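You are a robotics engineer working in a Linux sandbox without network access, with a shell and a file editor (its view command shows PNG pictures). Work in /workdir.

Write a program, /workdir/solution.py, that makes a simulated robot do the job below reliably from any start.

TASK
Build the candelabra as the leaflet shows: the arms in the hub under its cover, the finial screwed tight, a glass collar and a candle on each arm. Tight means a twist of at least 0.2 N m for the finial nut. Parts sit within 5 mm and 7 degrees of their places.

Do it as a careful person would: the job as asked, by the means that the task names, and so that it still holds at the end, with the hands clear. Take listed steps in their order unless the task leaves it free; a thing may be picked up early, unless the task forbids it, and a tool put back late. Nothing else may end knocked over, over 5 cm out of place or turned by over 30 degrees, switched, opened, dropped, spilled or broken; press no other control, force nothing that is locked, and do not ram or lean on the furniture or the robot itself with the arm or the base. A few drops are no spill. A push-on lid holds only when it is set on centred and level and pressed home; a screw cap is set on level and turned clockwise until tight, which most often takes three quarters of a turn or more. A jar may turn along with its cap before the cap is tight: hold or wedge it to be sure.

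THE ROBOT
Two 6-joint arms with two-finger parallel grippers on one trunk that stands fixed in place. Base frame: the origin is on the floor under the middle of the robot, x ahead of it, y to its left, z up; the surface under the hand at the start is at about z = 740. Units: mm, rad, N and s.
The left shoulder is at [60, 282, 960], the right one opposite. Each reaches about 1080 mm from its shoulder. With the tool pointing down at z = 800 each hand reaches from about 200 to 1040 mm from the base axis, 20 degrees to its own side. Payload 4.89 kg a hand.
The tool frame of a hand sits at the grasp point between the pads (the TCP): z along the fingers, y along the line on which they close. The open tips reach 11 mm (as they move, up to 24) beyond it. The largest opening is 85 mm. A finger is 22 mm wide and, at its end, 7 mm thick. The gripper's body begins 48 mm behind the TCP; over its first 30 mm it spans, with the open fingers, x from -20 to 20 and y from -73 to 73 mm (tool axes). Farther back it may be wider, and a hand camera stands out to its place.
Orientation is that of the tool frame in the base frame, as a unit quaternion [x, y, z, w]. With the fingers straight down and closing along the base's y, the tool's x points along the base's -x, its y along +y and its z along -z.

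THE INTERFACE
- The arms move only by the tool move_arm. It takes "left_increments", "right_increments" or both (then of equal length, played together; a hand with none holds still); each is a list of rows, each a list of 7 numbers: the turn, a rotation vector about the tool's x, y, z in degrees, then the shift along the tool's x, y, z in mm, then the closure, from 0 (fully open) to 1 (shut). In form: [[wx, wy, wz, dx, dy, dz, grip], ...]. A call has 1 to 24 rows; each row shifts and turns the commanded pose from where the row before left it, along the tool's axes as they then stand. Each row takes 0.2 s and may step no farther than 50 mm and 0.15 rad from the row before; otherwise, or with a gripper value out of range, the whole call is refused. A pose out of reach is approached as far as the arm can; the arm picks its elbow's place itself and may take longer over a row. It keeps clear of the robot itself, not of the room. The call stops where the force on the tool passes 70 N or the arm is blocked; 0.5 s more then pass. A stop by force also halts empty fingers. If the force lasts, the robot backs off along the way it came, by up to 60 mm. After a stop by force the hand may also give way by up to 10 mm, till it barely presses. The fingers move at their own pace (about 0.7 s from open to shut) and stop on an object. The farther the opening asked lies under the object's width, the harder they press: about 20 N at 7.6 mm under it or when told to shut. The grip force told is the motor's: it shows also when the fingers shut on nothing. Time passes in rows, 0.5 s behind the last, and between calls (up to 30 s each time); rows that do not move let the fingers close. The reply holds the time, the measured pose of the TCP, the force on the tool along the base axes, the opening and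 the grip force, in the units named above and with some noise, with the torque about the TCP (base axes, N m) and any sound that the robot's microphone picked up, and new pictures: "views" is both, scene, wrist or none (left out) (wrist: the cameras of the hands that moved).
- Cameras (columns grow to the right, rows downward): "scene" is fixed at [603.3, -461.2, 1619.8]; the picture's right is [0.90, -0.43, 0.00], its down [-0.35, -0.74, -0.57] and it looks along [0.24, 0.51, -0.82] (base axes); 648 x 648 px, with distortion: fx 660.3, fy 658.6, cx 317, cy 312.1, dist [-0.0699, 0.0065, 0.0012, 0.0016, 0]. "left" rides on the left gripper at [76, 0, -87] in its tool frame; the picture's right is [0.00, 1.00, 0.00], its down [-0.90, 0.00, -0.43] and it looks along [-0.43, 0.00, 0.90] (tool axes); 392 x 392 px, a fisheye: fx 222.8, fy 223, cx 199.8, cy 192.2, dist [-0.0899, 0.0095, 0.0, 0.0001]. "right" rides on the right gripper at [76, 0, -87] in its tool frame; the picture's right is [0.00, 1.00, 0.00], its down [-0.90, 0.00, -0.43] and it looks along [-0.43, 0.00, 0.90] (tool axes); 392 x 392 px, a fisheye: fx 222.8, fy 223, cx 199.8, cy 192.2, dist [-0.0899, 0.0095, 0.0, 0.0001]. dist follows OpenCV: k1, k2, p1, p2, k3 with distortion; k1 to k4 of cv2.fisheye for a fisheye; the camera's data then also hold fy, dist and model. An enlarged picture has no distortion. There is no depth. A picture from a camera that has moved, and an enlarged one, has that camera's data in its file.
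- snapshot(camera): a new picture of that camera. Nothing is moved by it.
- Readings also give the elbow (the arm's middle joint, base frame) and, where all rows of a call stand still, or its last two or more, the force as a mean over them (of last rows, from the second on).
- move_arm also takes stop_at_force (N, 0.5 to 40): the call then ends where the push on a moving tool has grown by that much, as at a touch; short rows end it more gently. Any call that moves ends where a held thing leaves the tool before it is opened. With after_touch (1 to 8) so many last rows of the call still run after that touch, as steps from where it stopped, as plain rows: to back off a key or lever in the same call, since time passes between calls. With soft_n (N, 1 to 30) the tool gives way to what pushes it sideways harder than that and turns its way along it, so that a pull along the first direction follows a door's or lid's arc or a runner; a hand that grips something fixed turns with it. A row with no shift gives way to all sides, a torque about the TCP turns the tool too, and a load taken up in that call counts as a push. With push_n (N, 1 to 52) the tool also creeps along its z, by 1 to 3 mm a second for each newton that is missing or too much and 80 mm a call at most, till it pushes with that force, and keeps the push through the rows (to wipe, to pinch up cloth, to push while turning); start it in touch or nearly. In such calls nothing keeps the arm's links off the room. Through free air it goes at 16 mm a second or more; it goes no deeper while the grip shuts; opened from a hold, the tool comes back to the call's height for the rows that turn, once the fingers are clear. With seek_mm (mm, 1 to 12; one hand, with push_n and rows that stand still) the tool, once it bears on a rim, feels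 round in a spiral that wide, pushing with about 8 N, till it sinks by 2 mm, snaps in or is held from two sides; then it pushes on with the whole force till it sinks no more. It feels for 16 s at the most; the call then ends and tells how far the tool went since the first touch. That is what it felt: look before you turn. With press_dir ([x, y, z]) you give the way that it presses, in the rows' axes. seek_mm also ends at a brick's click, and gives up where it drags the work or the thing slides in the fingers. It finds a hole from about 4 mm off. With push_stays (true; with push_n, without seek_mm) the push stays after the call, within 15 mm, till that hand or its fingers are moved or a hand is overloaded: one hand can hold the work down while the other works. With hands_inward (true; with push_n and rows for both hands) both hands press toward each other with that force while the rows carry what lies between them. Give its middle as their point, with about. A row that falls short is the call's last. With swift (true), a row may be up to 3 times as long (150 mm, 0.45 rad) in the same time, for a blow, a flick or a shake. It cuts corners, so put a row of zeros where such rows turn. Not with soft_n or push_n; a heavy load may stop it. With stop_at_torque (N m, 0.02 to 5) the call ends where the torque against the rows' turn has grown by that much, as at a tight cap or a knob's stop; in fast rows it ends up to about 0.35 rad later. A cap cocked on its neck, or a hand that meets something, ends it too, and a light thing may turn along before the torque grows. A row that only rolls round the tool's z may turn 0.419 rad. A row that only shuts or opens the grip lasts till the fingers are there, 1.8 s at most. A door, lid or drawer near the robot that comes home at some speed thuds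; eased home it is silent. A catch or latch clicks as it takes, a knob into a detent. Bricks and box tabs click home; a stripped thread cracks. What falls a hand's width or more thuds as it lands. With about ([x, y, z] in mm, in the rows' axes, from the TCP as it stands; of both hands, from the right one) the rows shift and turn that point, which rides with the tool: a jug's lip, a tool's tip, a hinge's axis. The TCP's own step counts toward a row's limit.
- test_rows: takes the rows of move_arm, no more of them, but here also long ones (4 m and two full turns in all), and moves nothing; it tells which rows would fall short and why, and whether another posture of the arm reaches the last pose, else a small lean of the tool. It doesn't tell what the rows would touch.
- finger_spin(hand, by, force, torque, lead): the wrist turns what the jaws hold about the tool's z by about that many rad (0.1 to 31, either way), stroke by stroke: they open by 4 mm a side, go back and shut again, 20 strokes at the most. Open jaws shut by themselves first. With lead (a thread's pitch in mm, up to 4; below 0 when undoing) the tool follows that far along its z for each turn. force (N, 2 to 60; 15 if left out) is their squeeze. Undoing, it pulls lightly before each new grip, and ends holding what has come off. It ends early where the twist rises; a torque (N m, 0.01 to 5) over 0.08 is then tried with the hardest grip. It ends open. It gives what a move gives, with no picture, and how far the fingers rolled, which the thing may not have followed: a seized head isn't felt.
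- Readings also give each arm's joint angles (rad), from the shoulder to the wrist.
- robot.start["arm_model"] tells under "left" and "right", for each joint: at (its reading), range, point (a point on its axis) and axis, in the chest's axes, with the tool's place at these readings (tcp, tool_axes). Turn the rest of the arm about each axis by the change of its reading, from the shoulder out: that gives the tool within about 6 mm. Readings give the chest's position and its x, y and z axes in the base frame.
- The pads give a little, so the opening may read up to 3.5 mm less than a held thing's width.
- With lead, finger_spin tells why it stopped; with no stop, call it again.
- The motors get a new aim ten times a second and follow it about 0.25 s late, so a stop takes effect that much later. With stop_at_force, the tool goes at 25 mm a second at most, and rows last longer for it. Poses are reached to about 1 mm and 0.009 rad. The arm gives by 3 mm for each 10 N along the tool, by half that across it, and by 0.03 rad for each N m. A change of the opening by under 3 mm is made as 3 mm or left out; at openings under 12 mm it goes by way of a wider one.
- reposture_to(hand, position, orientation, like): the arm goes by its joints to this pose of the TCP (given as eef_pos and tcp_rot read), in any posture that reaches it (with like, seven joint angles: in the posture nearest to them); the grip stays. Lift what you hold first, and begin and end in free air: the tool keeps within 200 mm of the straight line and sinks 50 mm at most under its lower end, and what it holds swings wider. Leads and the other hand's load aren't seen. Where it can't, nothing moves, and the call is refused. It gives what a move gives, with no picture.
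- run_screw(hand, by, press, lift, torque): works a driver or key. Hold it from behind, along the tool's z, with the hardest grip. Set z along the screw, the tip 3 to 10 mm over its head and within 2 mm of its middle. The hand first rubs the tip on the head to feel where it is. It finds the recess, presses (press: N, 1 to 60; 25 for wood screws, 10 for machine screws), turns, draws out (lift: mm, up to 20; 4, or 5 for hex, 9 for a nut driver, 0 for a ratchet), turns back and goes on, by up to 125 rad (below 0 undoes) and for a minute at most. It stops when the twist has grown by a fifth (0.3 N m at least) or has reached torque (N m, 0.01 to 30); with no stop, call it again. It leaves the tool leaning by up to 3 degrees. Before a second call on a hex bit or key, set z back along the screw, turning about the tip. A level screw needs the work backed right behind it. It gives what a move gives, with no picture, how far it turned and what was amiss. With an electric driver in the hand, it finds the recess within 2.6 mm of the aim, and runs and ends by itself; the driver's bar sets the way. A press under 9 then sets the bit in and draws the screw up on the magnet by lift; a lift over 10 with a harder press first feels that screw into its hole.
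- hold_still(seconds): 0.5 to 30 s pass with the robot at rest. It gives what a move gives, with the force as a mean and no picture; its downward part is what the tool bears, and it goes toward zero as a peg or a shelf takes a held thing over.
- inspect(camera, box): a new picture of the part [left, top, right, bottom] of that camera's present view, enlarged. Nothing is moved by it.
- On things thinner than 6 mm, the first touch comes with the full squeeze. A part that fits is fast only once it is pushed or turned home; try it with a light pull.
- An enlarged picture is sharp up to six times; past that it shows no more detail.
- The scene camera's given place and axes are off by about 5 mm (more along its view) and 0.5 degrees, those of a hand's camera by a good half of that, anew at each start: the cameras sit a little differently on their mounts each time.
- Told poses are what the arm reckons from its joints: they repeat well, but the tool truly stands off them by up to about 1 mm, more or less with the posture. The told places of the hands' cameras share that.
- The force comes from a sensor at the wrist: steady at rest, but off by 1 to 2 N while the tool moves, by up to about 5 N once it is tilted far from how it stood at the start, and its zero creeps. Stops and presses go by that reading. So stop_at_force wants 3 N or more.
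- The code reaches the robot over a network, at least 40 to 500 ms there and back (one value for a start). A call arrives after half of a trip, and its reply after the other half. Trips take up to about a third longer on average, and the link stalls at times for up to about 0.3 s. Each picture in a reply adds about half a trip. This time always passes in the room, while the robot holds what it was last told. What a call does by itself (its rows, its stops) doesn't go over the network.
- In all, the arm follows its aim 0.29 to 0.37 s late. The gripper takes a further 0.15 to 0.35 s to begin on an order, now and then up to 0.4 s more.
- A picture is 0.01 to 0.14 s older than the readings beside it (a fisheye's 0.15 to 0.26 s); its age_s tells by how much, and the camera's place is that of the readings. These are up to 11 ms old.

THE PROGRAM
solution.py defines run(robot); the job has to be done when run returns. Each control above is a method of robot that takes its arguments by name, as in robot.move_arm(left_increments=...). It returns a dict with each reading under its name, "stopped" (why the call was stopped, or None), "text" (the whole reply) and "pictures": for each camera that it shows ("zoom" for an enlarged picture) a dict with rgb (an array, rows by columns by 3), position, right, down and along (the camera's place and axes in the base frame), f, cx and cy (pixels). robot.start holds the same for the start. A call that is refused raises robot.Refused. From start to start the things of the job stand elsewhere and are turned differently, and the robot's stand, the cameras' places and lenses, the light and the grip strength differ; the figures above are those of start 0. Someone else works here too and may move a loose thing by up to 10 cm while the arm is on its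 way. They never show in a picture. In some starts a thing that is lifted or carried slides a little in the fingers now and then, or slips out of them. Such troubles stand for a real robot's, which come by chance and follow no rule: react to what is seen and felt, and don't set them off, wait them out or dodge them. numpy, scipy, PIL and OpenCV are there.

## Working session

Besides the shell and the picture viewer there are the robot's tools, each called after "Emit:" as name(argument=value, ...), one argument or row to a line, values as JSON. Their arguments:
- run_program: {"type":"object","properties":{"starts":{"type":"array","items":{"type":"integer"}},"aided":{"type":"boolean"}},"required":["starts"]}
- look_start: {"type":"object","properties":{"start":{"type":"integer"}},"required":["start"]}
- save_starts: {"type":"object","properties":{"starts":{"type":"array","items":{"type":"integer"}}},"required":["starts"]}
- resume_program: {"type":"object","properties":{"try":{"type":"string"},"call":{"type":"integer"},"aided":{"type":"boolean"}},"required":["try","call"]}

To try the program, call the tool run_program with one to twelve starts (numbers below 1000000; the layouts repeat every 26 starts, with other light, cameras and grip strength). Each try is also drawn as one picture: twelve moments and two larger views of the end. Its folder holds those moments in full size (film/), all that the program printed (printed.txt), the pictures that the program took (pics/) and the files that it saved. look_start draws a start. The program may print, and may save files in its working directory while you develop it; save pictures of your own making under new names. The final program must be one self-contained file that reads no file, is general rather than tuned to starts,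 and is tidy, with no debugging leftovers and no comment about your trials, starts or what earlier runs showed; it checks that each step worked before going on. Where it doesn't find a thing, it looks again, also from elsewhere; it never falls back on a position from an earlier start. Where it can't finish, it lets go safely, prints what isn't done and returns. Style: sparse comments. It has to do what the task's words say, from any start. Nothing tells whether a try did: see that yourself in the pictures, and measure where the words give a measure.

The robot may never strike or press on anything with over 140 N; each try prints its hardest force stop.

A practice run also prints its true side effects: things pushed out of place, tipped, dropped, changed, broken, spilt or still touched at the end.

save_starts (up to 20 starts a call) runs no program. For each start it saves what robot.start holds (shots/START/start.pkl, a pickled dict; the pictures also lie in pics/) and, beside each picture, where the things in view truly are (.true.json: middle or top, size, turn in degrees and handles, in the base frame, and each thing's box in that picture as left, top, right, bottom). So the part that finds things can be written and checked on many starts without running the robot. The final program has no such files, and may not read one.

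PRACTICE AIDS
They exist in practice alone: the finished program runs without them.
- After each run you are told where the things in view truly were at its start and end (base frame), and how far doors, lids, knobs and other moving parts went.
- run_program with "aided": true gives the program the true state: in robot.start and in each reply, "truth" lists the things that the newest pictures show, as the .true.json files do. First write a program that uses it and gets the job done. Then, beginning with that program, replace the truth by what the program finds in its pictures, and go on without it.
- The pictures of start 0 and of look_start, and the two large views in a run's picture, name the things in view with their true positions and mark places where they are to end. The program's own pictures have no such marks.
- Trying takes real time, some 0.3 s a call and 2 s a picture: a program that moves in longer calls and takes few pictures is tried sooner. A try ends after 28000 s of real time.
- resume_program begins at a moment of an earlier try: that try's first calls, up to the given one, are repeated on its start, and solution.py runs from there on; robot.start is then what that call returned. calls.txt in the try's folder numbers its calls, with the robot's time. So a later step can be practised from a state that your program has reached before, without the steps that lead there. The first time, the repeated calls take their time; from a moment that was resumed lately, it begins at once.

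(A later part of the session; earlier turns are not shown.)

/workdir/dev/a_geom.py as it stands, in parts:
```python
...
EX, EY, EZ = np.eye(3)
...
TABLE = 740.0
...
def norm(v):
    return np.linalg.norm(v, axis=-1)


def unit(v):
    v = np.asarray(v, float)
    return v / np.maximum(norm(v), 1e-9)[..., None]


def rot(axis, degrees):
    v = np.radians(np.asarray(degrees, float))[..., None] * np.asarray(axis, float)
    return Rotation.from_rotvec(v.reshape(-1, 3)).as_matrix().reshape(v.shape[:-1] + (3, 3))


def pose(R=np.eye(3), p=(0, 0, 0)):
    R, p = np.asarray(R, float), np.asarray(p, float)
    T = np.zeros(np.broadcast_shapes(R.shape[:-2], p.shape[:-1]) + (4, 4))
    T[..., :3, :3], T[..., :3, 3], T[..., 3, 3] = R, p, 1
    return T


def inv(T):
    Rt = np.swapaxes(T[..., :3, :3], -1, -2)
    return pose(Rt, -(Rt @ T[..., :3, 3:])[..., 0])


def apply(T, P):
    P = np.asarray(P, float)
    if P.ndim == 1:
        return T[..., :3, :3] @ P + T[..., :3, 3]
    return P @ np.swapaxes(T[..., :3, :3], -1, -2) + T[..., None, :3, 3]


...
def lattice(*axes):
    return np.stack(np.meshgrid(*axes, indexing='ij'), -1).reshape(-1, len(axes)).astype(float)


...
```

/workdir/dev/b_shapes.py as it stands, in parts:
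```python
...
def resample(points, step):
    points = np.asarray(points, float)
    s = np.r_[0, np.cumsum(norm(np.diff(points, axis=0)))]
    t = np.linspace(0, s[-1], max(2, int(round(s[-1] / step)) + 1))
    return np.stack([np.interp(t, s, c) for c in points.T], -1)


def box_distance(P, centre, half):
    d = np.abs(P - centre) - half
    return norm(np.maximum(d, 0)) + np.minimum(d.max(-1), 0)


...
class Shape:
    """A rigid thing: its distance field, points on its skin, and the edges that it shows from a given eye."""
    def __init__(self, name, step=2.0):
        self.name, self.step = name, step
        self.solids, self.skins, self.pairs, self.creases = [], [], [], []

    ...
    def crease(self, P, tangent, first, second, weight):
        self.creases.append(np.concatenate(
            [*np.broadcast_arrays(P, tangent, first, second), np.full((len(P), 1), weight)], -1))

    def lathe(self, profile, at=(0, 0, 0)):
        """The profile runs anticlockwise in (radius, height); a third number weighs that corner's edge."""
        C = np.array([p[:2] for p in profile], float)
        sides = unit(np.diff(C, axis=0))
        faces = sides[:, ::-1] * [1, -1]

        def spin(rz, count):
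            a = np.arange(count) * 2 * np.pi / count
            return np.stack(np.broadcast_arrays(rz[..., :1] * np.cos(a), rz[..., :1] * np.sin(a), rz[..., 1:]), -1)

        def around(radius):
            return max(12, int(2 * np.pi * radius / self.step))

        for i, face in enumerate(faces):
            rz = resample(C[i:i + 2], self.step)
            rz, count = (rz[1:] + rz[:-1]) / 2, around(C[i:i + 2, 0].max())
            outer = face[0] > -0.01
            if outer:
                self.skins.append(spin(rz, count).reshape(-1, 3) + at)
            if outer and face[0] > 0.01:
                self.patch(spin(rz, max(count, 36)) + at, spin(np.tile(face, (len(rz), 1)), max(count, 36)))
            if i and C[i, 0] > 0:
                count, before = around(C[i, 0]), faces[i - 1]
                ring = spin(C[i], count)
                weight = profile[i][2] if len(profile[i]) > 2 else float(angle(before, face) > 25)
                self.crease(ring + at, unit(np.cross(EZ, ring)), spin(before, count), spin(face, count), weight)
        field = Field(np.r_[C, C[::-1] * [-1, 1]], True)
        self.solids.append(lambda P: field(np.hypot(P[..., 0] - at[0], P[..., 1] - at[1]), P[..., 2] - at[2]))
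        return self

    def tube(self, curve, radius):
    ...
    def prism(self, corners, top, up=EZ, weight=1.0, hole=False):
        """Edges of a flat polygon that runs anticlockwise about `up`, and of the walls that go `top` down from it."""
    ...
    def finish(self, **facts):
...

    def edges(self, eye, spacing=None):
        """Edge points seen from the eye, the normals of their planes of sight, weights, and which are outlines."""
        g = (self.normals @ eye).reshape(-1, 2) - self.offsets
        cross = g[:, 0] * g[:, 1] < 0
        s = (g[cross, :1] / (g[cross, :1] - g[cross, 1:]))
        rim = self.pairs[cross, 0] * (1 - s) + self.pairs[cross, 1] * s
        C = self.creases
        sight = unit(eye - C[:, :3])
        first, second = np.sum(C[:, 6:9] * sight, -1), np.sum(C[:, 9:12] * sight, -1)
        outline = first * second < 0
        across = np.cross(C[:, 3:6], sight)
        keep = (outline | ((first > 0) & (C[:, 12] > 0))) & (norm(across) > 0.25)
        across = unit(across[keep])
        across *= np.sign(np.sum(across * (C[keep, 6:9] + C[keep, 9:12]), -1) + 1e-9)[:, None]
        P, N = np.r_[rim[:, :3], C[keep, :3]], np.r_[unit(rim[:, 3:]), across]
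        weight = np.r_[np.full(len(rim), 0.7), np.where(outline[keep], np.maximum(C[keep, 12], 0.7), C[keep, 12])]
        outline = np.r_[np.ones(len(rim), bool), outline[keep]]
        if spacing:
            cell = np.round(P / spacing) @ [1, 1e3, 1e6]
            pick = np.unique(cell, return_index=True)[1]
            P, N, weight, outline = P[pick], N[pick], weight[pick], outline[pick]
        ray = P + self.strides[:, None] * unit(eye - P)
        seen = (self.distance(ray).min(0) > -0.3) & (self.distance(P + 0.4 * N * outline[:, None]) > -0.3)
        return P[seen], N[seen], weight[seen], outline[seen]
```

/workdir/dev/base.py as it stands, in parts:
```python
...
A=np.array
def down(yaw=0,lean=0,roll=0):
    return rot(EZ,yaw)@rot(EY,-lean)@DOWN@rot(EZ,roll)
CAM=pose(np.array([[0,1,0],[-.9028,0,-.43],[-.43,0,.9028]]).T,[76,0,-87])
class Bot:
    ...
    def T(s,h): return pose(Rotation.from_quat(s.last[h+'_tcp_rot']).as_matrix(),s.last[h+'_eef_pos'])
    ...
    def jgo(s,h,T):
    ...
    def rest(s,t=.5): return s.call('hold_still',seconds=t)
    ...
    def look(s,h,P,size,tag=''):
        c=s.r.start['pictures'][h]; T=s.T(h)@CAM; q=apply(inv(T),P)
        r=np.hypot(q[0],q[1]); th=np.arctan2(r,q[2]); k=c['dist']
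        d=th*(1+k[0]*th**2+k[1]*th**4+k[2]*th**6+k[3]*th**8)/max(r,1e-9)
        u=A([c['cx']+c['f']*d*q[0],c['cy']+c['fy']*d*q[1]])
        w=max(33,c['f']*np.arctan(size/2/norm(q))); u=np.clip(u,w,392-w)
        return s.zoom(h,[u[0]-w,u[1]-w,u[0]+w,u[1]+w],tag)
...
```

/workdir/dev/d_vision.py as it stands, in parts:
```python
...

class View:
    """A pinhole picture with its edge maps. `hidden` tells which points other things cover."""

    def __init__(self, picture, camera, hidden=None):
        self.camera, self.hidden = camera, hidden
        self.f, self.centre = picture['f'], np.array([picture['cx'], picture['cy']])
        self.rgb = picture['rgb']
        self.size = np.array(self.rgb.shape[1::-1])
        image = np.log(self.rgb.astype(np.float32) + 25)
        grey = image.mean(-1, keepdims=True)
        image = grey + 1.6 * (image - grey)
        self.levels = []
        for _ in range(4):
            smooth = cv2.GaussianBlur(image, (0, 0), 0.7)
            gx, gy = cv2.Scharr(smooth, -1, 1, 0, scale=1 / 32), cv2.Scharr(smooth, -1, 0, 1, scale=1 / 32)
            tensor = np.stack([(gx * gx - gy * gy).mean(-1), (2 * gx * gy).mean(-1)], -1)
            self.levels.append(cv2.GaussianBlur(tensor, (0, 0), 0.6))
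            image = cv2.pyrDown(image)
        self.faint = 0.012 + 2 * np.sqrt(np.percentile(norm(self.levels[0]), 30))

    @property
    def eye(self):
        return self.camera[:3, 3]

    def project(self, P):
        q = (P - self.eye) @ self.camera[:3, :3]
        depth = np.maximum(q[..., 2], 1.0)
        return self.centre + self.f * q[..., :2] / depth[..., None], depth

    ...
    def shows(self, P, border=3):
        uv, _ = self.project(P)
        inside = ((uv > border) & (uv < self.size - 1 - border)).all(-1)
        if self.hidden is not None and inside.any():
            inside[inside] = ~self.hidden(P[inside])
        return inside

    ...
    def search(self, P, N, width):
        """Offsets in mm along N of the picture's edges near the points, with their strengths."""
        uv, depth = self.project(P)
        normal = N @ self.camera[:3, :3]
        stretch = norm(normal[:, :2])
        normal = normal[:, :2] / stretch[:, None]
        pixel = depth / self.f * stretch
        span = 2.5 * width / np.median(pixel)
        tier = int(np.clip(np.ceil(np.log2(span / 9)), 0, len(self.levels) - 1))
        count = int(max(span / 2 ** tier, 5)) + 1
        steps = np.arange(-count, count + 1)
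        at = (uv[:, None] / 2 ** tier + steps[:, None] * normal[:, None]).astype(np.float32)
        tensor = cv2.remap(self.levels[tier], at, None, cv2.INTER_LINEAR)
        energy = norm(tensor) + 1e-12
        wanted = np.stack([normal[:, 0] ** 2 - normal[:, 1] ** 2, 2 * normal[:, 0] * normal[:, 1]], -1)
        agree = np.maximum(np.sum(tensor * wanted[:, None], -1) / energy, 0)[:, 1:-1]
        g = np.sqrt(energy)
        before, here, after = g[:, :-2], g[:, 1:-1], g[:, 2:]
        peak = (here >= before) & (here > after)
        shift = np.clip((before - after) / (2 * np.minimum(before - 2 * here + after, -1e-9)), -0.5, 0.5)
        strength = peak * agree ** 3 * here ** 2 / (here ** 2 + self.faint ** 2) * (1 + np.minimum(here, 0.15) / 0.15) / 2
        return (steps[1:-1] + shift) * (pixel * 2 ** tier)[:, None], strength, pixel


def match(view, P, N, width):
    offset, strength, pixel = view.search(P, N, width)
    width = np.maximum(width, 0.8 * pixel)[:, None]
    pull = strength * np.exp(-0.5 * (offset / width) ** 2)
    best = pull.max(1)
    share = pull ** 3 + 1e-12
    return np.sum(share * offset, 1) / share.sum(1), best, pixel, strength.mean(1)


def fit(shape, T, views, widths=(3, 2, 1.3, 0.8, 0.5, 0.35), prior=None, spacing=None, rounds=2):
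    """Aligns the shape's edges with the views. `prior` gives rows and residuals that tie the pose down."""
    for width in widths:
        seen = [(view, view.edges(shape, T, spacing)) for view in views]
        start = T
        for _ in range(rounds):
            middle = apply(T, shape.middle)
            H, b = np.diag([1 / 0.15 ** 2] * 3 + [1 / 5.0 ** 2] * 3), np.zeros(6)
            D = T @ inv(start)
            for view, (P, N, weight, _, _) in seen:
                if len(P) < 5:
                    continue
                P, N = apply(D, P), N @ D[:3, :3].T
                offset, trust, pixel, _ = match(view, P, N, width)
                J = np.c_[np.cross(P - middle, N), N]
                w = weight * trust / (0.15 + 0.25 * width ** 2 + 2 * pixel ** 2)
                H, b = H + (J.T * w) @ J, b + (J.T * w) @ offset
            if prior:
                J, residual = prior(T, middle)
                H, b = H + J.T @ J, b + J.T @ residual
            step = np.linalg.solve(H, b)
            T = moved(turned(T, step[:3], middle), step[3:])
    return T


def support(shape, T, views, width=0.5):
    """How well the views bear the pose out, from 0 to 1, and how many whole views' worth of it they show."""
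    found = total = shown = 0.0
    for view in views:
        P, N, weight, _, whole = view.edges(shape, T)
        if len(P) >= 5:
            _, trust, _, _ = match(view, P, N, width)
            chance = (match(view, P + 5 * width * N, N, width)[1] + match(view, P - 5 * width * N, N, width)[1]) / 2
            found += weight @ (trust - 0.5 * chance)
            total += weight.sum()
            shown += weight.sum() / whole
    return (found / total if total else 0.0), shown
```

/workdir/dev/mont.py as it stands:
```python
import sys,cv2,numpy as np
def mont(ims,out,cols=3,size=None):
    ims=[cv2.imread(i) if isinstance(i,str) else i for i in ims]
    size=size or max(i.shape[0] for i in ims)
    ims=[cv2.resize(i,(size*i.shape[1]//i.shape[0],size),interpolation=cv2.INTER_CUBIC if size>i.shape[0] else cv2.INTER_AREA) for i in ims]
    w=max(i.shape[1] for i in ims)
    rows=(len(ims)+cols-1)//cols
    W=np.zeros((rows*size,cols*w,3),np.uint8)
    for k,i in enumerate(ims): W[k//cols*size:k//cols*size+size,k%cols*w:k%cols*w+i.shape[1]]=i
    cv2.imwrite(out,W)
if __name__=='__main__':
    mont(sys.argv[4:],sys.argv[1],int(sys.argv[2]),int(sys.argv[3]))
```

View /workdir/m1.png

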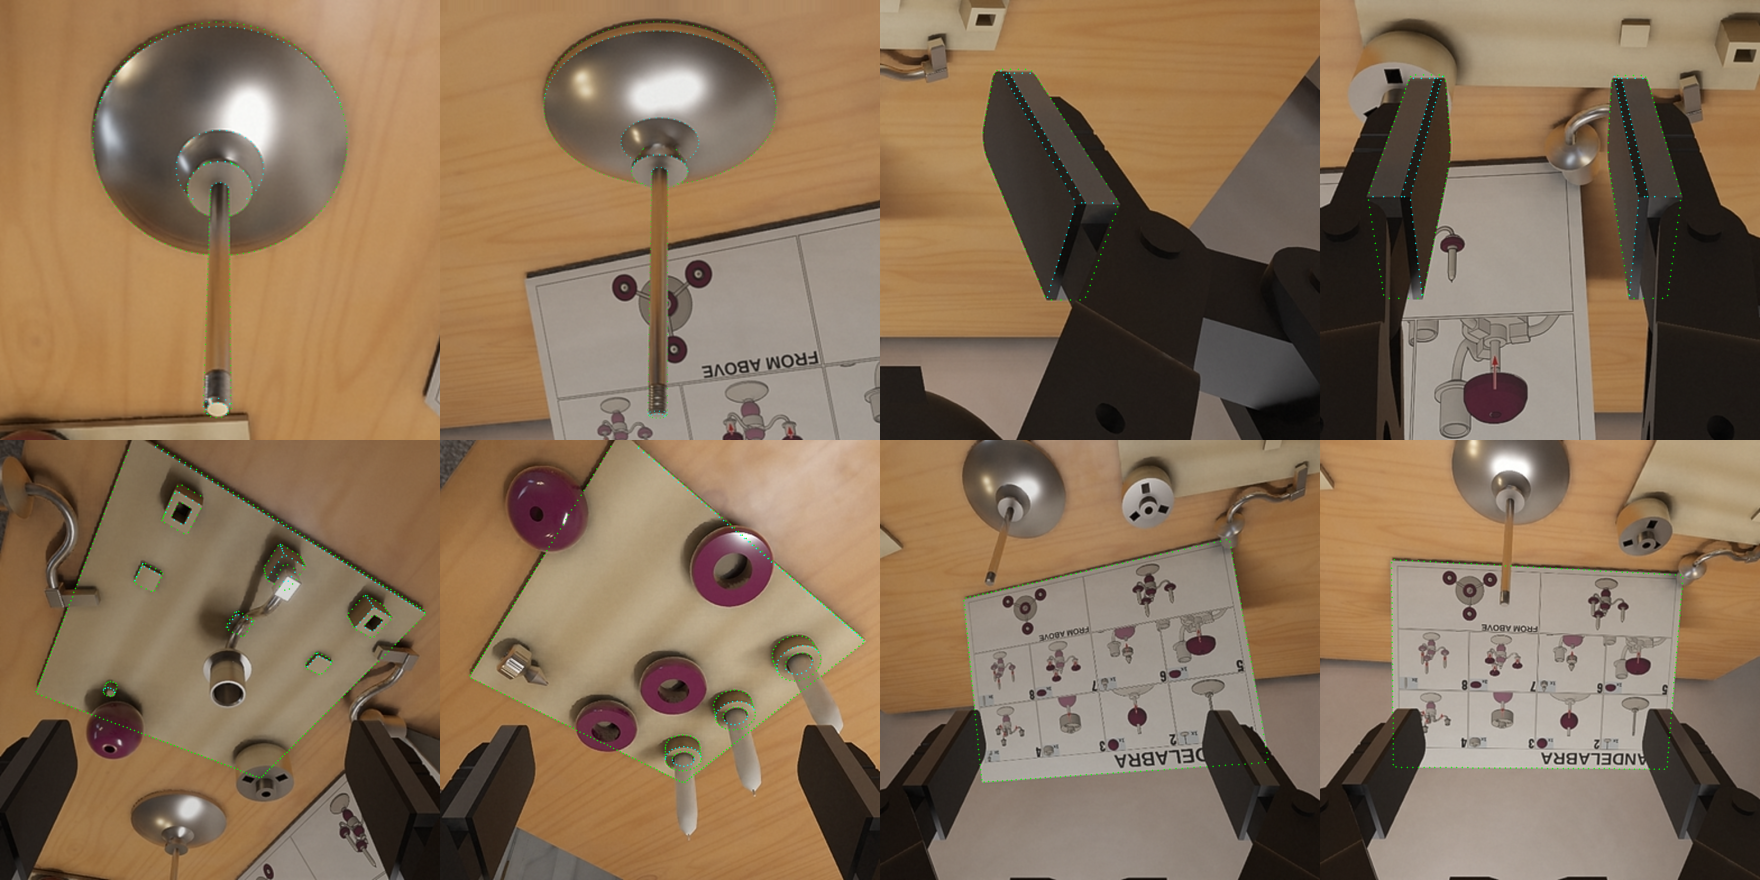

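```bash
cd /workdir; cp dev/c_parts.py dev/old_parts.py; cat > dev/c_parts.py <<'EOF'


# ---------------------------------------------------------------- the kit

SEAT, BEAD_HEIGHT, HUB_TOP, HUB_HEIGHT, COVER_HEIGHT, ROD_TOP = 40.0, 46.0, 29.7, 41.0, 22.0, 162.0
SOCKET_RADIUS, PEG, CUP, PAN, CUP_FLOOR, CUP_RIM = 19.1, 25.5, 80.0, 10.8, 16.0, 38.8


def opening_of(x, y, z):
    return np.array([(-1, -1, 0), (1, -1, 0), (1, 1, 0), (-1, 1, 0)]) * [5.25, 4.25, 0] + [x, y, z]


def attitudes(tilts, turns):
    return np.array([rot(EZ, turn) @ rot(EX, tilt) for tilt in tilts for turn in turns])


def around(step):
    return np.arange(0, 360, step)


def make_kit():
    flat, tipped = attitudes([0], [0]), attitudes([14], around(60))
    over = np.r_[attitudes([180], [0]), attitudes([166], around(60))]
    foot = Shape('foot', 3.0).lathe([(0, 0), (60, 0), (60, 5.8), (48, 10.5, 0), (36, 15.5, 0), (19.9, 21.6, 1), (8.5, 27, 0),
                                     (14, SEAT - 1, 0), (14, SEAT), (4, SEAT, 0.5), (4, ROD_TOP - 1, 0.5),
                                     (3.2, ROD_TOP, 1.5), (0, ROD_TOP)]).finish(rests=flat)
    belly = [(25.9 * np.cos(a), 23 + 25.9 * np.sin(a), 0) for a in np.linspace(-1.093, 1.093, 9)]
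    bead = Shape('bead').lathe([(4.5, 1.5, 2), (6.1, 0, 2), *belly, (4.5, BEAD_HEIGHT, 2), (4.5, 1.5)])
    bead.finish(rests=np.concatenate([attitudes([t], around(360 / max(1, round(22 * np.sin(np.radians(t))))))
                                      for t in range(0, 181, 15)]))
    hub = Shape('hub').lathe([(4.5, 1.5), (6.1, 0), (27.5, 0, 0.5), (29, 1.5, 0.5), (29, HUB_TOP), (10, HUB_TOP, 0.5),
                              (10, HUB_HEIGHT), (4.5, HUB_HEIGHT), (4.5, 1.5)])
    for turn in around(120):
        hub.prism(opening_of(SOCKET_RADIUS, 0, HUB_TOP) @ rot(EZ, turn).T, 0, weight=2.0, hole=True)
    spins = rot(EZ, np.arange(0, 120, 15))
    hub.finish(rests=np.r_[(np.r_[flat, tipped][:, None] @ spins).reshape(-1, 3, 3), attitudes([90], around(15)),
                           attitudes([158], around(30)), over])
    knots = [(9, 5), (18, 4.85), (28, 0.5), (38, -10.2), (50, -19), (64, -21), (73, -17), (81, 0)]
    arm = Shape('arm').box((-5, -4, -PEG), (5, 4, 0)).box((-5, -5.75, 0), (10.4, 5.75, 10.45))
    arm.tube(CubicSpline(np.arange(8), knots)(np.linspace(0, 7, 80)), 3.85)
    arm.lathe([(0, -0.4), (4.5, -0.4, 0.5), (18, 7.75, 0.7), (18, PAN), (12.5, PAN, 0.5), (12.5, CUP_RIM), (10.9, CUP_RIM),
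               (9.6, CUP_RIM - 1.2, 0.5), (9.6, CUP_FLOOR, 0.3), (0, CUP_FLOOR)], (CUP, 0, 0))
    arm.finish(rests=attitudes([0, 25, -25, 52, -52, 86, -86, 103, -103, 135, -135, 180], around(6)))
    cover = Shape('cover').lathe([(4.6, 1.5), (6.2, 0), (27, 0), (27.3, 5), (26.2, 11), (22.3, 16.5, 0), (18.3, 20.5, 0),
                                  (11, COVER_HEIGHT, 0), (4.6, COVER_HEIGHT, 2), (4.6, 1.5)])
    cover.finish(rests=np.r_[flat, tipped, over, attitudes([35, 90, 145], around(20))])
    collar = Shape('collar').lathe([(13.45, 1.5), (15, 0), (19, 0, 0), (24.4, 3, 0), (28.1, 8, 0), (29, 14, 0), (27.2, 20),
                                    (13.45, 20), (13.45, 1.5)])
    collar.finish(rests=np.r_[flat, tipped, over, attitudes([35, 90, 145], around(20))])
    finial = Shape('finial', 1.5).lathe([(0, 12), (3.8, 12, 0.3), (3.8, 1), (5.4, 0), (10.8, 0, 0), (13.8, 2.25), (13.8, 15.4),
                                         (5.15, 21.3, 0.7), (8.05, 28.5), (1.6, 42), (0, 42)])
    finial.finish(rests=np.r_[flat, tipped, attitudes([72, 90, 112], around(10))])
    candle = Shape('candle').lathe([(0, 0), (8, 0), (9, 1), (9.3, 75.7), (7.1, 87.85, 0), (2.1, 94), (0, 94)])
    candle.finish(rests=np.r_[flat, attitudes([70, 90, 108], around(6))])

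    facing = attitudes([0], np.arange(-120, -59, 2))
    rack = Shape('rack', 4.0).box((-120, -125, 0), (120, 125, 8))
    for y in (-80, 0, 80):
        rack.box((-108.5, y - 9, 8), (-87.5, y + 9, 29), 0.5).box((-47, y - 8, 8), (-31, y + 8, 13), 0.5)
        rack.prism(opening_of(-98, y, 29), 0, hole=True)
    rack.lathe([(0, 8), (4, 8), (4, 18), (2.5, 19), (0, 19)], (76, -67, 0)).finish(rests=facing)
    tray = Shape('tray', 4.0).box((-120, -125, 0), (120, 125, 8))
    for x in (-75, 0, 75):
        tray.lathe([(11, 8), (17.5, 8), (17.5, 24), (11, 24), (11, 8)], (x, 85, 0))
    tray.finish(rests=facing)
    slope = unit([0, -260, 151])
    sheet = np.array([(-210, 0, 5), (210, 0, 5), (210, 151, 265), (-210, 151, 265)], float)
    leaflet = Shape('leaflet', 8.0).prism(sheet, 0, slope)
    leaflet.skins.append(sheet)
    leaflet.solids.append(lambda P: np.maximum(box_distance(P, (0, 96, 132), (210, 97, 133)), (P - sheet[0]) @ slope))
    leaflet.finish(rests=attitudes([0], np.arange(-110, -69, 1.0)))
    leaflet.reach += 30
    return {s.name: s for s in (foot, bead, hub, arm, cover, collar, finial, candle, rack, tray, leaflet)}


# ---------------------------------------------------------------- the hand

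MOUNT = pose(np.array([(0, 1, 0), unit([-0.9028, 0, -0.43]), unit([-0.43, 0, 0.9028])]).T, (76, 0, -87))


def fingertip(opening):
    return np.sqrt(57.15 ** 2 - (opening / 2 - 4.5) ** 2) - 32.2


def pad_shape(opening):
    tip, corner, half, length = fingertip(opening) - 0.5, 4.3, 11.2, 37.5
    a = np.linspace(0, np.pi / 2, 4)
    end = np.c_[half - corner + corner * np.cos(a), tip - corner + corner * np.sin(a)]
    outline = np.r_[[(half, tip - length)], end, end[::-1] * [-1, 1], [(-half, tip - length)]]
    shape = Shape('pads', 1.5)
    for side in (1, -1):
        y = side * (opening / 2 + 0.4)
        face = np.insert(outline, 1, y, 1)
        shape.prism(face[::side], 6.4, -side * EY)
        shape.crease(resample([(half, y + side * 1.3, tip - length), (half, y + side * 1.3, tip - corner)], 1.5), EZ, EX, EX, 1.0)
        shape.skins.append(face)
        shape.solids.append(lambda P, c=(0, y + side * 3.2, tip - length / 2 - 1): box_distance(P, c, (half, 3.2, length / 2 - 1)))
    return shape.finish()


class Gripper:
    """The hand at one opening, as boxes in the tool frame; each skin point has the room that it wants."""

    def __init__(self, opening):
        w, tip = opening / 2, fingertip(opening)
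        boxes = []

        def bar(a, b, wide, thick, room):
            a, b = np.array(a, float), np.array(b, float)
            along = unit(b - a)
            side = EX if abs(along[0]) < 0.5 else EY
            boxes.append((pose(np.c_[side, np.cross(along, side), along], (a + b) / 2), (wide / 2, thick / 2, norm(b - a) / 2), room))

        crank = np.radians(-4 + 44 * (1 - opening / 85))
        for s in (1, -1):
            elbow = (0, s * (31 + 33 * np.cos(crank)), -90 + 33 * np.sin(crank))
            bar((0, s * (w + 3.4), tip - 37.5), (0, s * (w + 3.4), tip), 22, 6.8, 0)
            bar((0, s * (w + 10), tip - 42), (0, s * (w + 10), tip - 6.5), 22, 6.5, 0)
            bar((0, s * (w + 8), tip - 40), (0, s * 13, -90), 36, 12, 2)
            bar((0, s * (w + 6), tip - 45), (0, s * (w + 33), tip - 51), 26, 13, 2)
            bar((0, s * (w + 26), tip - 48), elbow, 24, 14, 3)
            bar((0, s * 30, -88), elbow, 24, 16, 3)
        bar((0, 0, -48), (0, 0, -66), 32, 50, 1.5)
        bar((0, 0, -66), (0, 0, -100), 36, 82, 2)
        bar((0, 0, -95), (0, 0, -185), 72, 72, 4)
        bar((-44, 0, -82), (-44, 0, -129), 28, 92, 4)
        bar((90.5, 0, -117), (78, 0, -90.5), 30, 30, 4)
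        bar((30, 0, -127), (80, 0, -108), 16, 12, 4)
        self.frames = np.array([b[0] for b in boxes])
        self.into, self.halves = inv(self.frames), np.array([b[1] for b in boxes])
        skins, rooms = [], []
        for frame, half, room in boxes:
            P = lattice(*[resample([[-h], [h]], 9 if room else 3.5)[:, 0] for h in half])
            skins.append(apply(frame, P[box_distance(P, 0, np.array(half)) > -0.01]))
            rooms.append(np.full(len(skins[-1]), float(room)))
        skin, room = np.concatenate(skins), np.concatenate(rooms)
        outside = self.distance(skin) > -1
        self.skin, self.room = skin[outside], room[outside]
        self.middle, self.reach = np.array([0, 0, -80.0]), 135.0

    def distance(self, P):
        return box_distance(apply(self.into, P.reshape(-1, 3)), 0, self.halves[:, None]).min(0).reshape(P.shape[:-1])

    def covers(self, eye, P):
        start = apply(self.into, eye)[:, None]
        ray = apply(self.into, P) - start + 1e-9
        a, b = (-self.halves[:, None] - start) / ray, (self.halves[:, None] - start) / ray
        enter, leave = np.minimum(a, b).max(-1), np.maximum(a, b).min(-1)
        return ((enter < leave) & (enter > 0.1) & (enter < 0.992)).any(0)


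@functools.lru_cache(None)
def gripper(opening):
    return Gripper(opening)
EOF
sed -i '1s/^/import copy\nimport functools\nimport itertools\n\n/' dev/a_geom.py
python3 - <<'EOF'
s=open('dev/b_shapes.py').read()
s=s.replace('''    def edges(self, eye, spacing=None):''','''    def covers(self, eye, P):
        ray, gap = unit(eye - P), self.middle - P
        nearest = np.sum(gap * ray, -1)
        hit = (np.sum(gap * gap, -1) - nearest ** 2 < self.reach ** 2) & (nearest > -self.reach)
        if hit.any():
            steps = np.maximum(nearest[hit] - self.reach, 1.0) + np.arange(0, min(2 * self.reach, 170), 2.5)[:, None]
            hit[hit] = self.distance(P[hit] + steps[..., None] * ray[hit]).min(0) < -0.1
        return hit

    def glimpse(self, direction):
        key = tuple(np.round(direction * 8).astype(int))
        if key not in self.glimpses:
            self.glimpses[key] = self.edges(self.middle + 500 * unit(key), max(3.0, self.reach / 11))[:3]
        return self.glimpses[key]

    def edges(self, eye, spacing=None):''')
s=s.replace("self.solids, self.skins, self.pairs, self.creases = [], [], [], []","self.solids, self.skins, self.pairs, self.creases, self.glimpses = [], [], [], [], {}")
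s=s.replace("        def around(radius):","        def count_for(radius):").replace("around(C[","count_for(C[")
open('dev/b_shapes.py','w').write(s)
s=open('dev/d_vision.py').read()
s=s.replace('''    """A pinhole picture with its edge maps. `hidden` tells which points other things cover."""

    def __init__(self, picture, camera, hidden=None):
        self.camera, self.hidden = camera, hidden''','''    """A pinhole picture with its edge maps. `screens` are the shapes, with their poses, that may hide things in it."""

    def __init__(self, picture, camera, screens=()):
        self.camera, self.screens = camera, list(screens)''')
a=s.index("        image = np.log(self.rgb"); b=s.index("    @property")
s=s[:a]+'''        image = np.log(self.rgb.astype(np.float32) + 25)
        grey = image.mean(-1, keepdims=True)
        image = self.image = grey + 1.6 * (image - grey)
        self.levels = []
        for _ in range(4):
            self.levels.append(edge_tensor(image))
            image = cv2.pyrDown(image)
        self.faint = 0.012 + 2 * np.sqrt(np.percentile(norm(self.levels[0]), 20))

    def behind(self, screens):
        view = copy.copy(self)
        view.screens = self.screens + list(screens)
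        return view

'''+s[b:]
s=s.replace('''class View:''','''def edge_tensor(image):
    smooth = cv2.GaussianBlur(image, (0, 0), 0.7)
    gx, gy = cv2.Scharr(smooth, -1, 1, 0, scale=1 / 32), cv2.Scharr(smooth, -1, 0, 1, scale=1 / 32)
    return cv2.GaussianBlur(np.stack([(gx * gx - gy * gy).mean(-1), (2 * gx * gy).mean(-1)], -1), (0, 0), 0.6)


def edge_strength(slope, faint):
    return slope ** 2 / (slope ** 2 + faint ** 2) * (1 + np.minimum(slope, 0.15) / 0.15) / 2


class View:''')
s=s.replace("peak * agree ** 3 * here ** 2 / (here ** 2 + self.faint ** 2) * (1 + np.minimum(here, 0.15) / 0.15) / 2","peak * agree ** 3 * edge_strength(here, self.faint)")
s=s.replace('''        if self.hidden is not None and inside.any():
            inside[inside] = ~self.hidden(P[inside])
''','''        for shape, T in self.screens:
            if inside.any():
                back = inv(T)
                inside[inside] = ~shape.covers(apply(back, self.eye), apply(back, P[inside]))
''')
s=s.replace("best, pixel, strength.mean(1)","best, pixel").replace("offset, trust, pixel, _ =","offset, trust, pixel =").replace("_, trust, _, _ = match(view, P, N, width)","trust = match(view, P, N, width)[1]")
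s=s.replace("prior=None","ties=()").replace("`prior` gives rows and residuals that tie the pose down.","Each tie holds a point or direction of it to a plane.")
s=s.replace('''            if prior:
                J, residual = prior(T, middle)
                H, b = H + J.T @ J, b + J.T @ residual
''','''            for local, plane, sigma in ties:
                X = T @ local
                J = np.r_[np.cross(X[:3] - X[3] * middle, plane[:3]), X[3] * plane[:3]] / sigma
                H, b = H + np.outer(J, J), b - J * (plane @ X) / sigma
''')
s=s.replace('''def fit(shape''','''def tie_point(local, normal, through, sigma):
    return np.r_[local, 1.0], np.r_[normal, -np.dot(normal, through)], sigma


def tie_axis(local, normal, degrees):
    return np.r_[local, 0.0], np.r_[normal, 0.0], np.radians(degrees)


def standing(degrees=0.1):
    return [tie_axis(EZ, EX, degrees), tie_axis(EZ, EY, degrees), tie_point(np.zeros(3), EZ, TABLE * EZ, 0.7)]


def fit(shape''')
open('dev/d_vision.py','w').write(s)
EOF
cat > dev/exp7.py <<'EOF'
def run(robot):
    b=Bot(robot)
    def box(h,pts):
        c=robot.start['pictures'][h]; q=apply(inv(b.T(h)@CAM),A(pts,float))
        r=np.hypot(q[:,0],q[:,1]); th=np.arctan2(r,q[:,2]); k=c['dist']
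        d=th*(1+k[0]*th**2+k[1]*th**4+k[2]*th**6+k[3]*th**8)/np.maximum(r,1e-9)
        u=np.c_[c['cx']+c['f']*d*q[:,0],c['cy']+c['fy']*d*q[:,1]]
        return np.clip(np.r_[u.min(0),u.max(0)],0,392)
    for h,ys in (('left',(620,420,220)),('right',(-460,-270,-90,70))):
        for i,y in enumerate(ys):
            b.jgo(h,pose(down(0,14),[780 if abs(y)!=70 else 760,y,1075])); b.rest()
            if i==0:
                b.look(h,apply(b.T(h),[0,45,-8]),60,'finger'); b.look(h,apply(b.T(h),[0,-45,-8]),60,'finger')
            for x,w in ((690,330),(900,340)):
                b.look(h,[x,y,750],w*1.12,'survey')
            if y in(220,70): b.look(h,[1070,y,850],640,'leaflet')
        b.jgo(h,pose(down(0),[600,450 if h=='left' else -400,1075]))
EOF
cat dev/a_geom.py dev/base.py dev/exp7.py > solution.py
```

```text
(no output)
```

Emit:
run_program(
  starts=[0,2,4],
  aided=true,
)

```text
start 0: the program ran to its end; ended at 30 s after 36 calls; force stops 0; side effects: none; picture: runs/009_start0/film.png
truly, at the start (base frame, mm): candelabra foot middle [866.0, 149.0, 821.0], turned -130.0 degrees; glass bead middle [736.0, 297.0, 771.0], turned -71.0 degrees; hub cover middle [657.0, -151.0, 756.0], turned 37.0 degrees; arm hub middle [893.0, 303.0, 769.0], turned -147.0 degrees; candelabra arm middle [628.0, 431.0, 756.0], turned 120.0 degrees; glass collar middle [769.0, -82.0, 758.0], turned 180.0 degrees; short candle middle [873.0, -89.0, 795.0], turned -80.0 degrees; candelabra arm middle [786.0, 451.0, 784.0], turned -91.0 degrees; glass collar middle [823.0, -183.0, 758.0], turned -94.0 degrees; short candle middle [886.0, -163.0, 795.0], turned -80.0 degrees; candelabra arm middle [940.0, 435.0, 755.0], turned -75.0 degrees; glass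 collar middle [818.0, -261.0, 758.0], turned -80.0 degrees; short candle middle [900.0, -237.0, 795.0], turned -80.0 degrees; finial nut middle [727.0, -262.0, 761.0], turned 56.0 degrees; parts board middle [803.0, -178.0, 752.0], turned -80.0 degrees; parts board middle [785.0, 399.0, 754.0], turned -91.0 degrees
truly, at the end (base frame, mm): candelabra foot middle [866.0, 149.0, 821.0], turned -130.0 degrees; glass bead middle [736.0, 297.0, 771.0], turned -71.0 degrees; hub cover middle [657.0, -151.0, 756.0], turned 37.0 degrees; arm hub middle [893.0, 303.0, 769.0], turned -147.0 degrees; candelabra arm middle [628.0, 431.0, 756.0], turned 120.0 degrees; glass collar middle [769.0, -82.0, 758.0], turned 180.0 degrees; short candle middle [873.0, -89.0, 795.0], turned -80.0 degrees; candelabra arm middle [786.0, 451.0, 784.0], turned -91.0 degrees; glass collar middle [823.0, -183.0, 758.0], turned -94.0 degrees; short candle middle [886.0, -163.0, 795.0], turned -80.0 degrees; candelabra arm middle [940.0, 435.0, 755.0], turned -75.0 degrees; glass collar middle [818.0, -261.0, 758.0], turned -80.0 degrees; short candle middle [900.0, -237.0, 795.0], turned -80.0 degrees; finial nut middle [727.0, -262.0, 761.0], turned 56.0 degrees; parts board middle [785.0, 399.0, 754.0], turned -91.0 degrees

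start 2: the program ran to its end; ended at 41 s after 36 calls; force stops 0; side effects: none; picture: runs/009_start2/film.png
truly, at the start (base frame, mm): candelabra foot middle [873.0, 99.0, 821.0], turned -35.0 degrees; glass bead middle [642.0, 343.0, 764.0], turned 89.0 degrees; hub cover middle [697.0, -198.0, 759.0], turned -61.0 degrees; arm hub middle [838.0, 306.0, 769.0], turned 140.0 degrees; candelabra arm middle [728.0, 539.0, 756.0], turned 139.0 degrees; glass collar middle [782.0, -58.0, 758.0], turned -8.0 degrees; short candle middle [905.0, -105.0, 795.0], turned -94.0 degrees; candelabra arm middle [795.0, 435.0, 761.0], turned 65.0 degrees; glass collar middle [816.0, -174.0, 758.0], turned -94.0 degrees; short candle middle [901.0, -179.0, 795.0], turned -94.0 degrees; candelabra arm middle [939.0, 481.0, 777.0], turned -179.0 degrees; glass collar middle [788.0, -253.0, 758.0], turned -78.0 degrees; short candle middle [896.0, -254.0, 795.0], turned -94.0 degrees; finial nut middle [698.0, -273.0, 761.0], turned 127.0 degrees; parts board middle [816.0, -174.0, 752.0], turned -94.0 degrees; parts board middle [819.0, 413.0, 754.0], turned -87.0 degrees
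truly, at the end (base frame, mm): candelabra foot middle [873.0, 99.0, 821.0], turned -35.0 degrees; glass bead middle [642.0, 343.0, 764.0], turned 89.0 degrees; hub cover middle [697.0, -198.0, 759.0], turned -61.0 degrees; arm hub middle [838.0, 306.0, 769.0], turned 140.0 degrees; candelabra arm middle [728.0, 539.0, 756.0], turned 139.0 degrees; glass collar middle [782.0, -58.0, 758.0], turned -8.0 degrees; short candle middle [905.0, -105.0, 795.0], turned -94.0 degrees; candelabra arm middle [795.0, 435.0, 761.0], turned 65.0 degrees; glass collar middle [816.0, -174.0, 758.0], turned -94.0 degrees; short candle middle [901.0, -179.0, 795.0], turned -94.0 degrees; candelabra arm middle [939.0, 481.0, 777.0], turned -179.0 degrees; glass collar middle [788.0, -253.0, 758.0], turned -78.0 degrees; short candle middle [896.0, -254.0, 795.0], turned -94.0 degrees; finial nut middle [698.0, -273.0, 761.0], turned 127.0 degrees; parts board middle [819.0, 413.0, 754.0], turned -87.0 degrees

start 4: the program ran to its end; ended at 31 s after 36 calls; force stops 0; side effects: none; picture: runs/009_start4/film.png
truly, at the start (base frame, mm): candelabra foot middle [832.0, 142.0, 821.0], turned -40.0 degrees; glass bead middle [721.0, 303.0, 771.0], turned 17.0 degrees; hub cover middle [678.0, -96.0, 759.0], turned 124.0 degrees; arm hub middle [918.0, 343.0, 769.0], turned -43.0 degrees; candelabra arm middle [684.0, 540.0, 762.0], turned -103.0 degrees; glass collar middle [785.0, -26.0, 758.0], turned 20.0 degrees; short candle middle [877.0, -62.0, 795.0], turned -84.0 degrees; candelabra arm middle [857.0, 442.0, 769.0], turned -113.0 degrees; glass collar middle [810.0, -158.0, 758.0], turned 0.0 degrees; short candle middle [884.0, -136.0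, 795.0], turned -84.0 degrees; candelabra arm middle [979.0, 459.0, 753.0], turned 122.0 degrees; glass collar middle [786.0, -255.0, 758.0], turned -158.0 degrees; short candle middle [891.0, -211.0, 795.0], turned -84.0 degrees; finial nut middle [957.0, -271.0, 753.0], turned 58.0 degrees; parts board middle [801.0, 402.0, 754.0], turned -89.0 degrees; parts board middle [799.0, -145.0, 752.0], turned -84.0 degrees
truly, at the end (base frame, mm): candelabra foot middle [832.0, 142.0, 821.0], turned -40.0 degrees; glass bead middle [721.0, 303.0, 771.0], turned 17.0 degrees; hub cover middle [678.0, -96.0, 759.0], turned 124.0 degrees; arm hub middle [918.0, 343.0, 769.0], turned -43.0 degrees; candelabra arm middle [684.0, 540.0, 762.0], turned -103.0 degrees; glass collar middle [785.0, -26.0, 758.0], turned 20.0 degrees; short candle middle [877.0, -62.0, 795.0], turned -84.0 degrees; candelabra arm middle [857.0, 442.0, 769.0], turned -113.0 degrees; glass collar middle [810.0, -158.0, 758.0], turned 0.0 degrees; short candle middle [884.0, -136.0, 795.0], turned -84.0 degrees; candelabra arm middle [979.0, 459.0, 753.0], turned 122.0 degrees; glass collar middle [786.0, -255.0, 758.0], turned -158.0 degrees; short candle middle [891.0, -211.0, 795.0], turned -84.0 degrees; finial nut middle [957.0, -271.0, 753.0], turned 58.0 degrees; parts board middle [801.0, 402.0, 754.0], turned -89.0 degrees
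```

```bash
cd /workdir; ls runs; python3 dev/mont.py m1.png 6 280 $(ls runs/*start4/pics/*zoom.png | head -20)
```

```text
002_start0
003_start0
004_start0
005_start0
006_start0
007_start0
008_start0
009_start0
009_start2
009_start4
```

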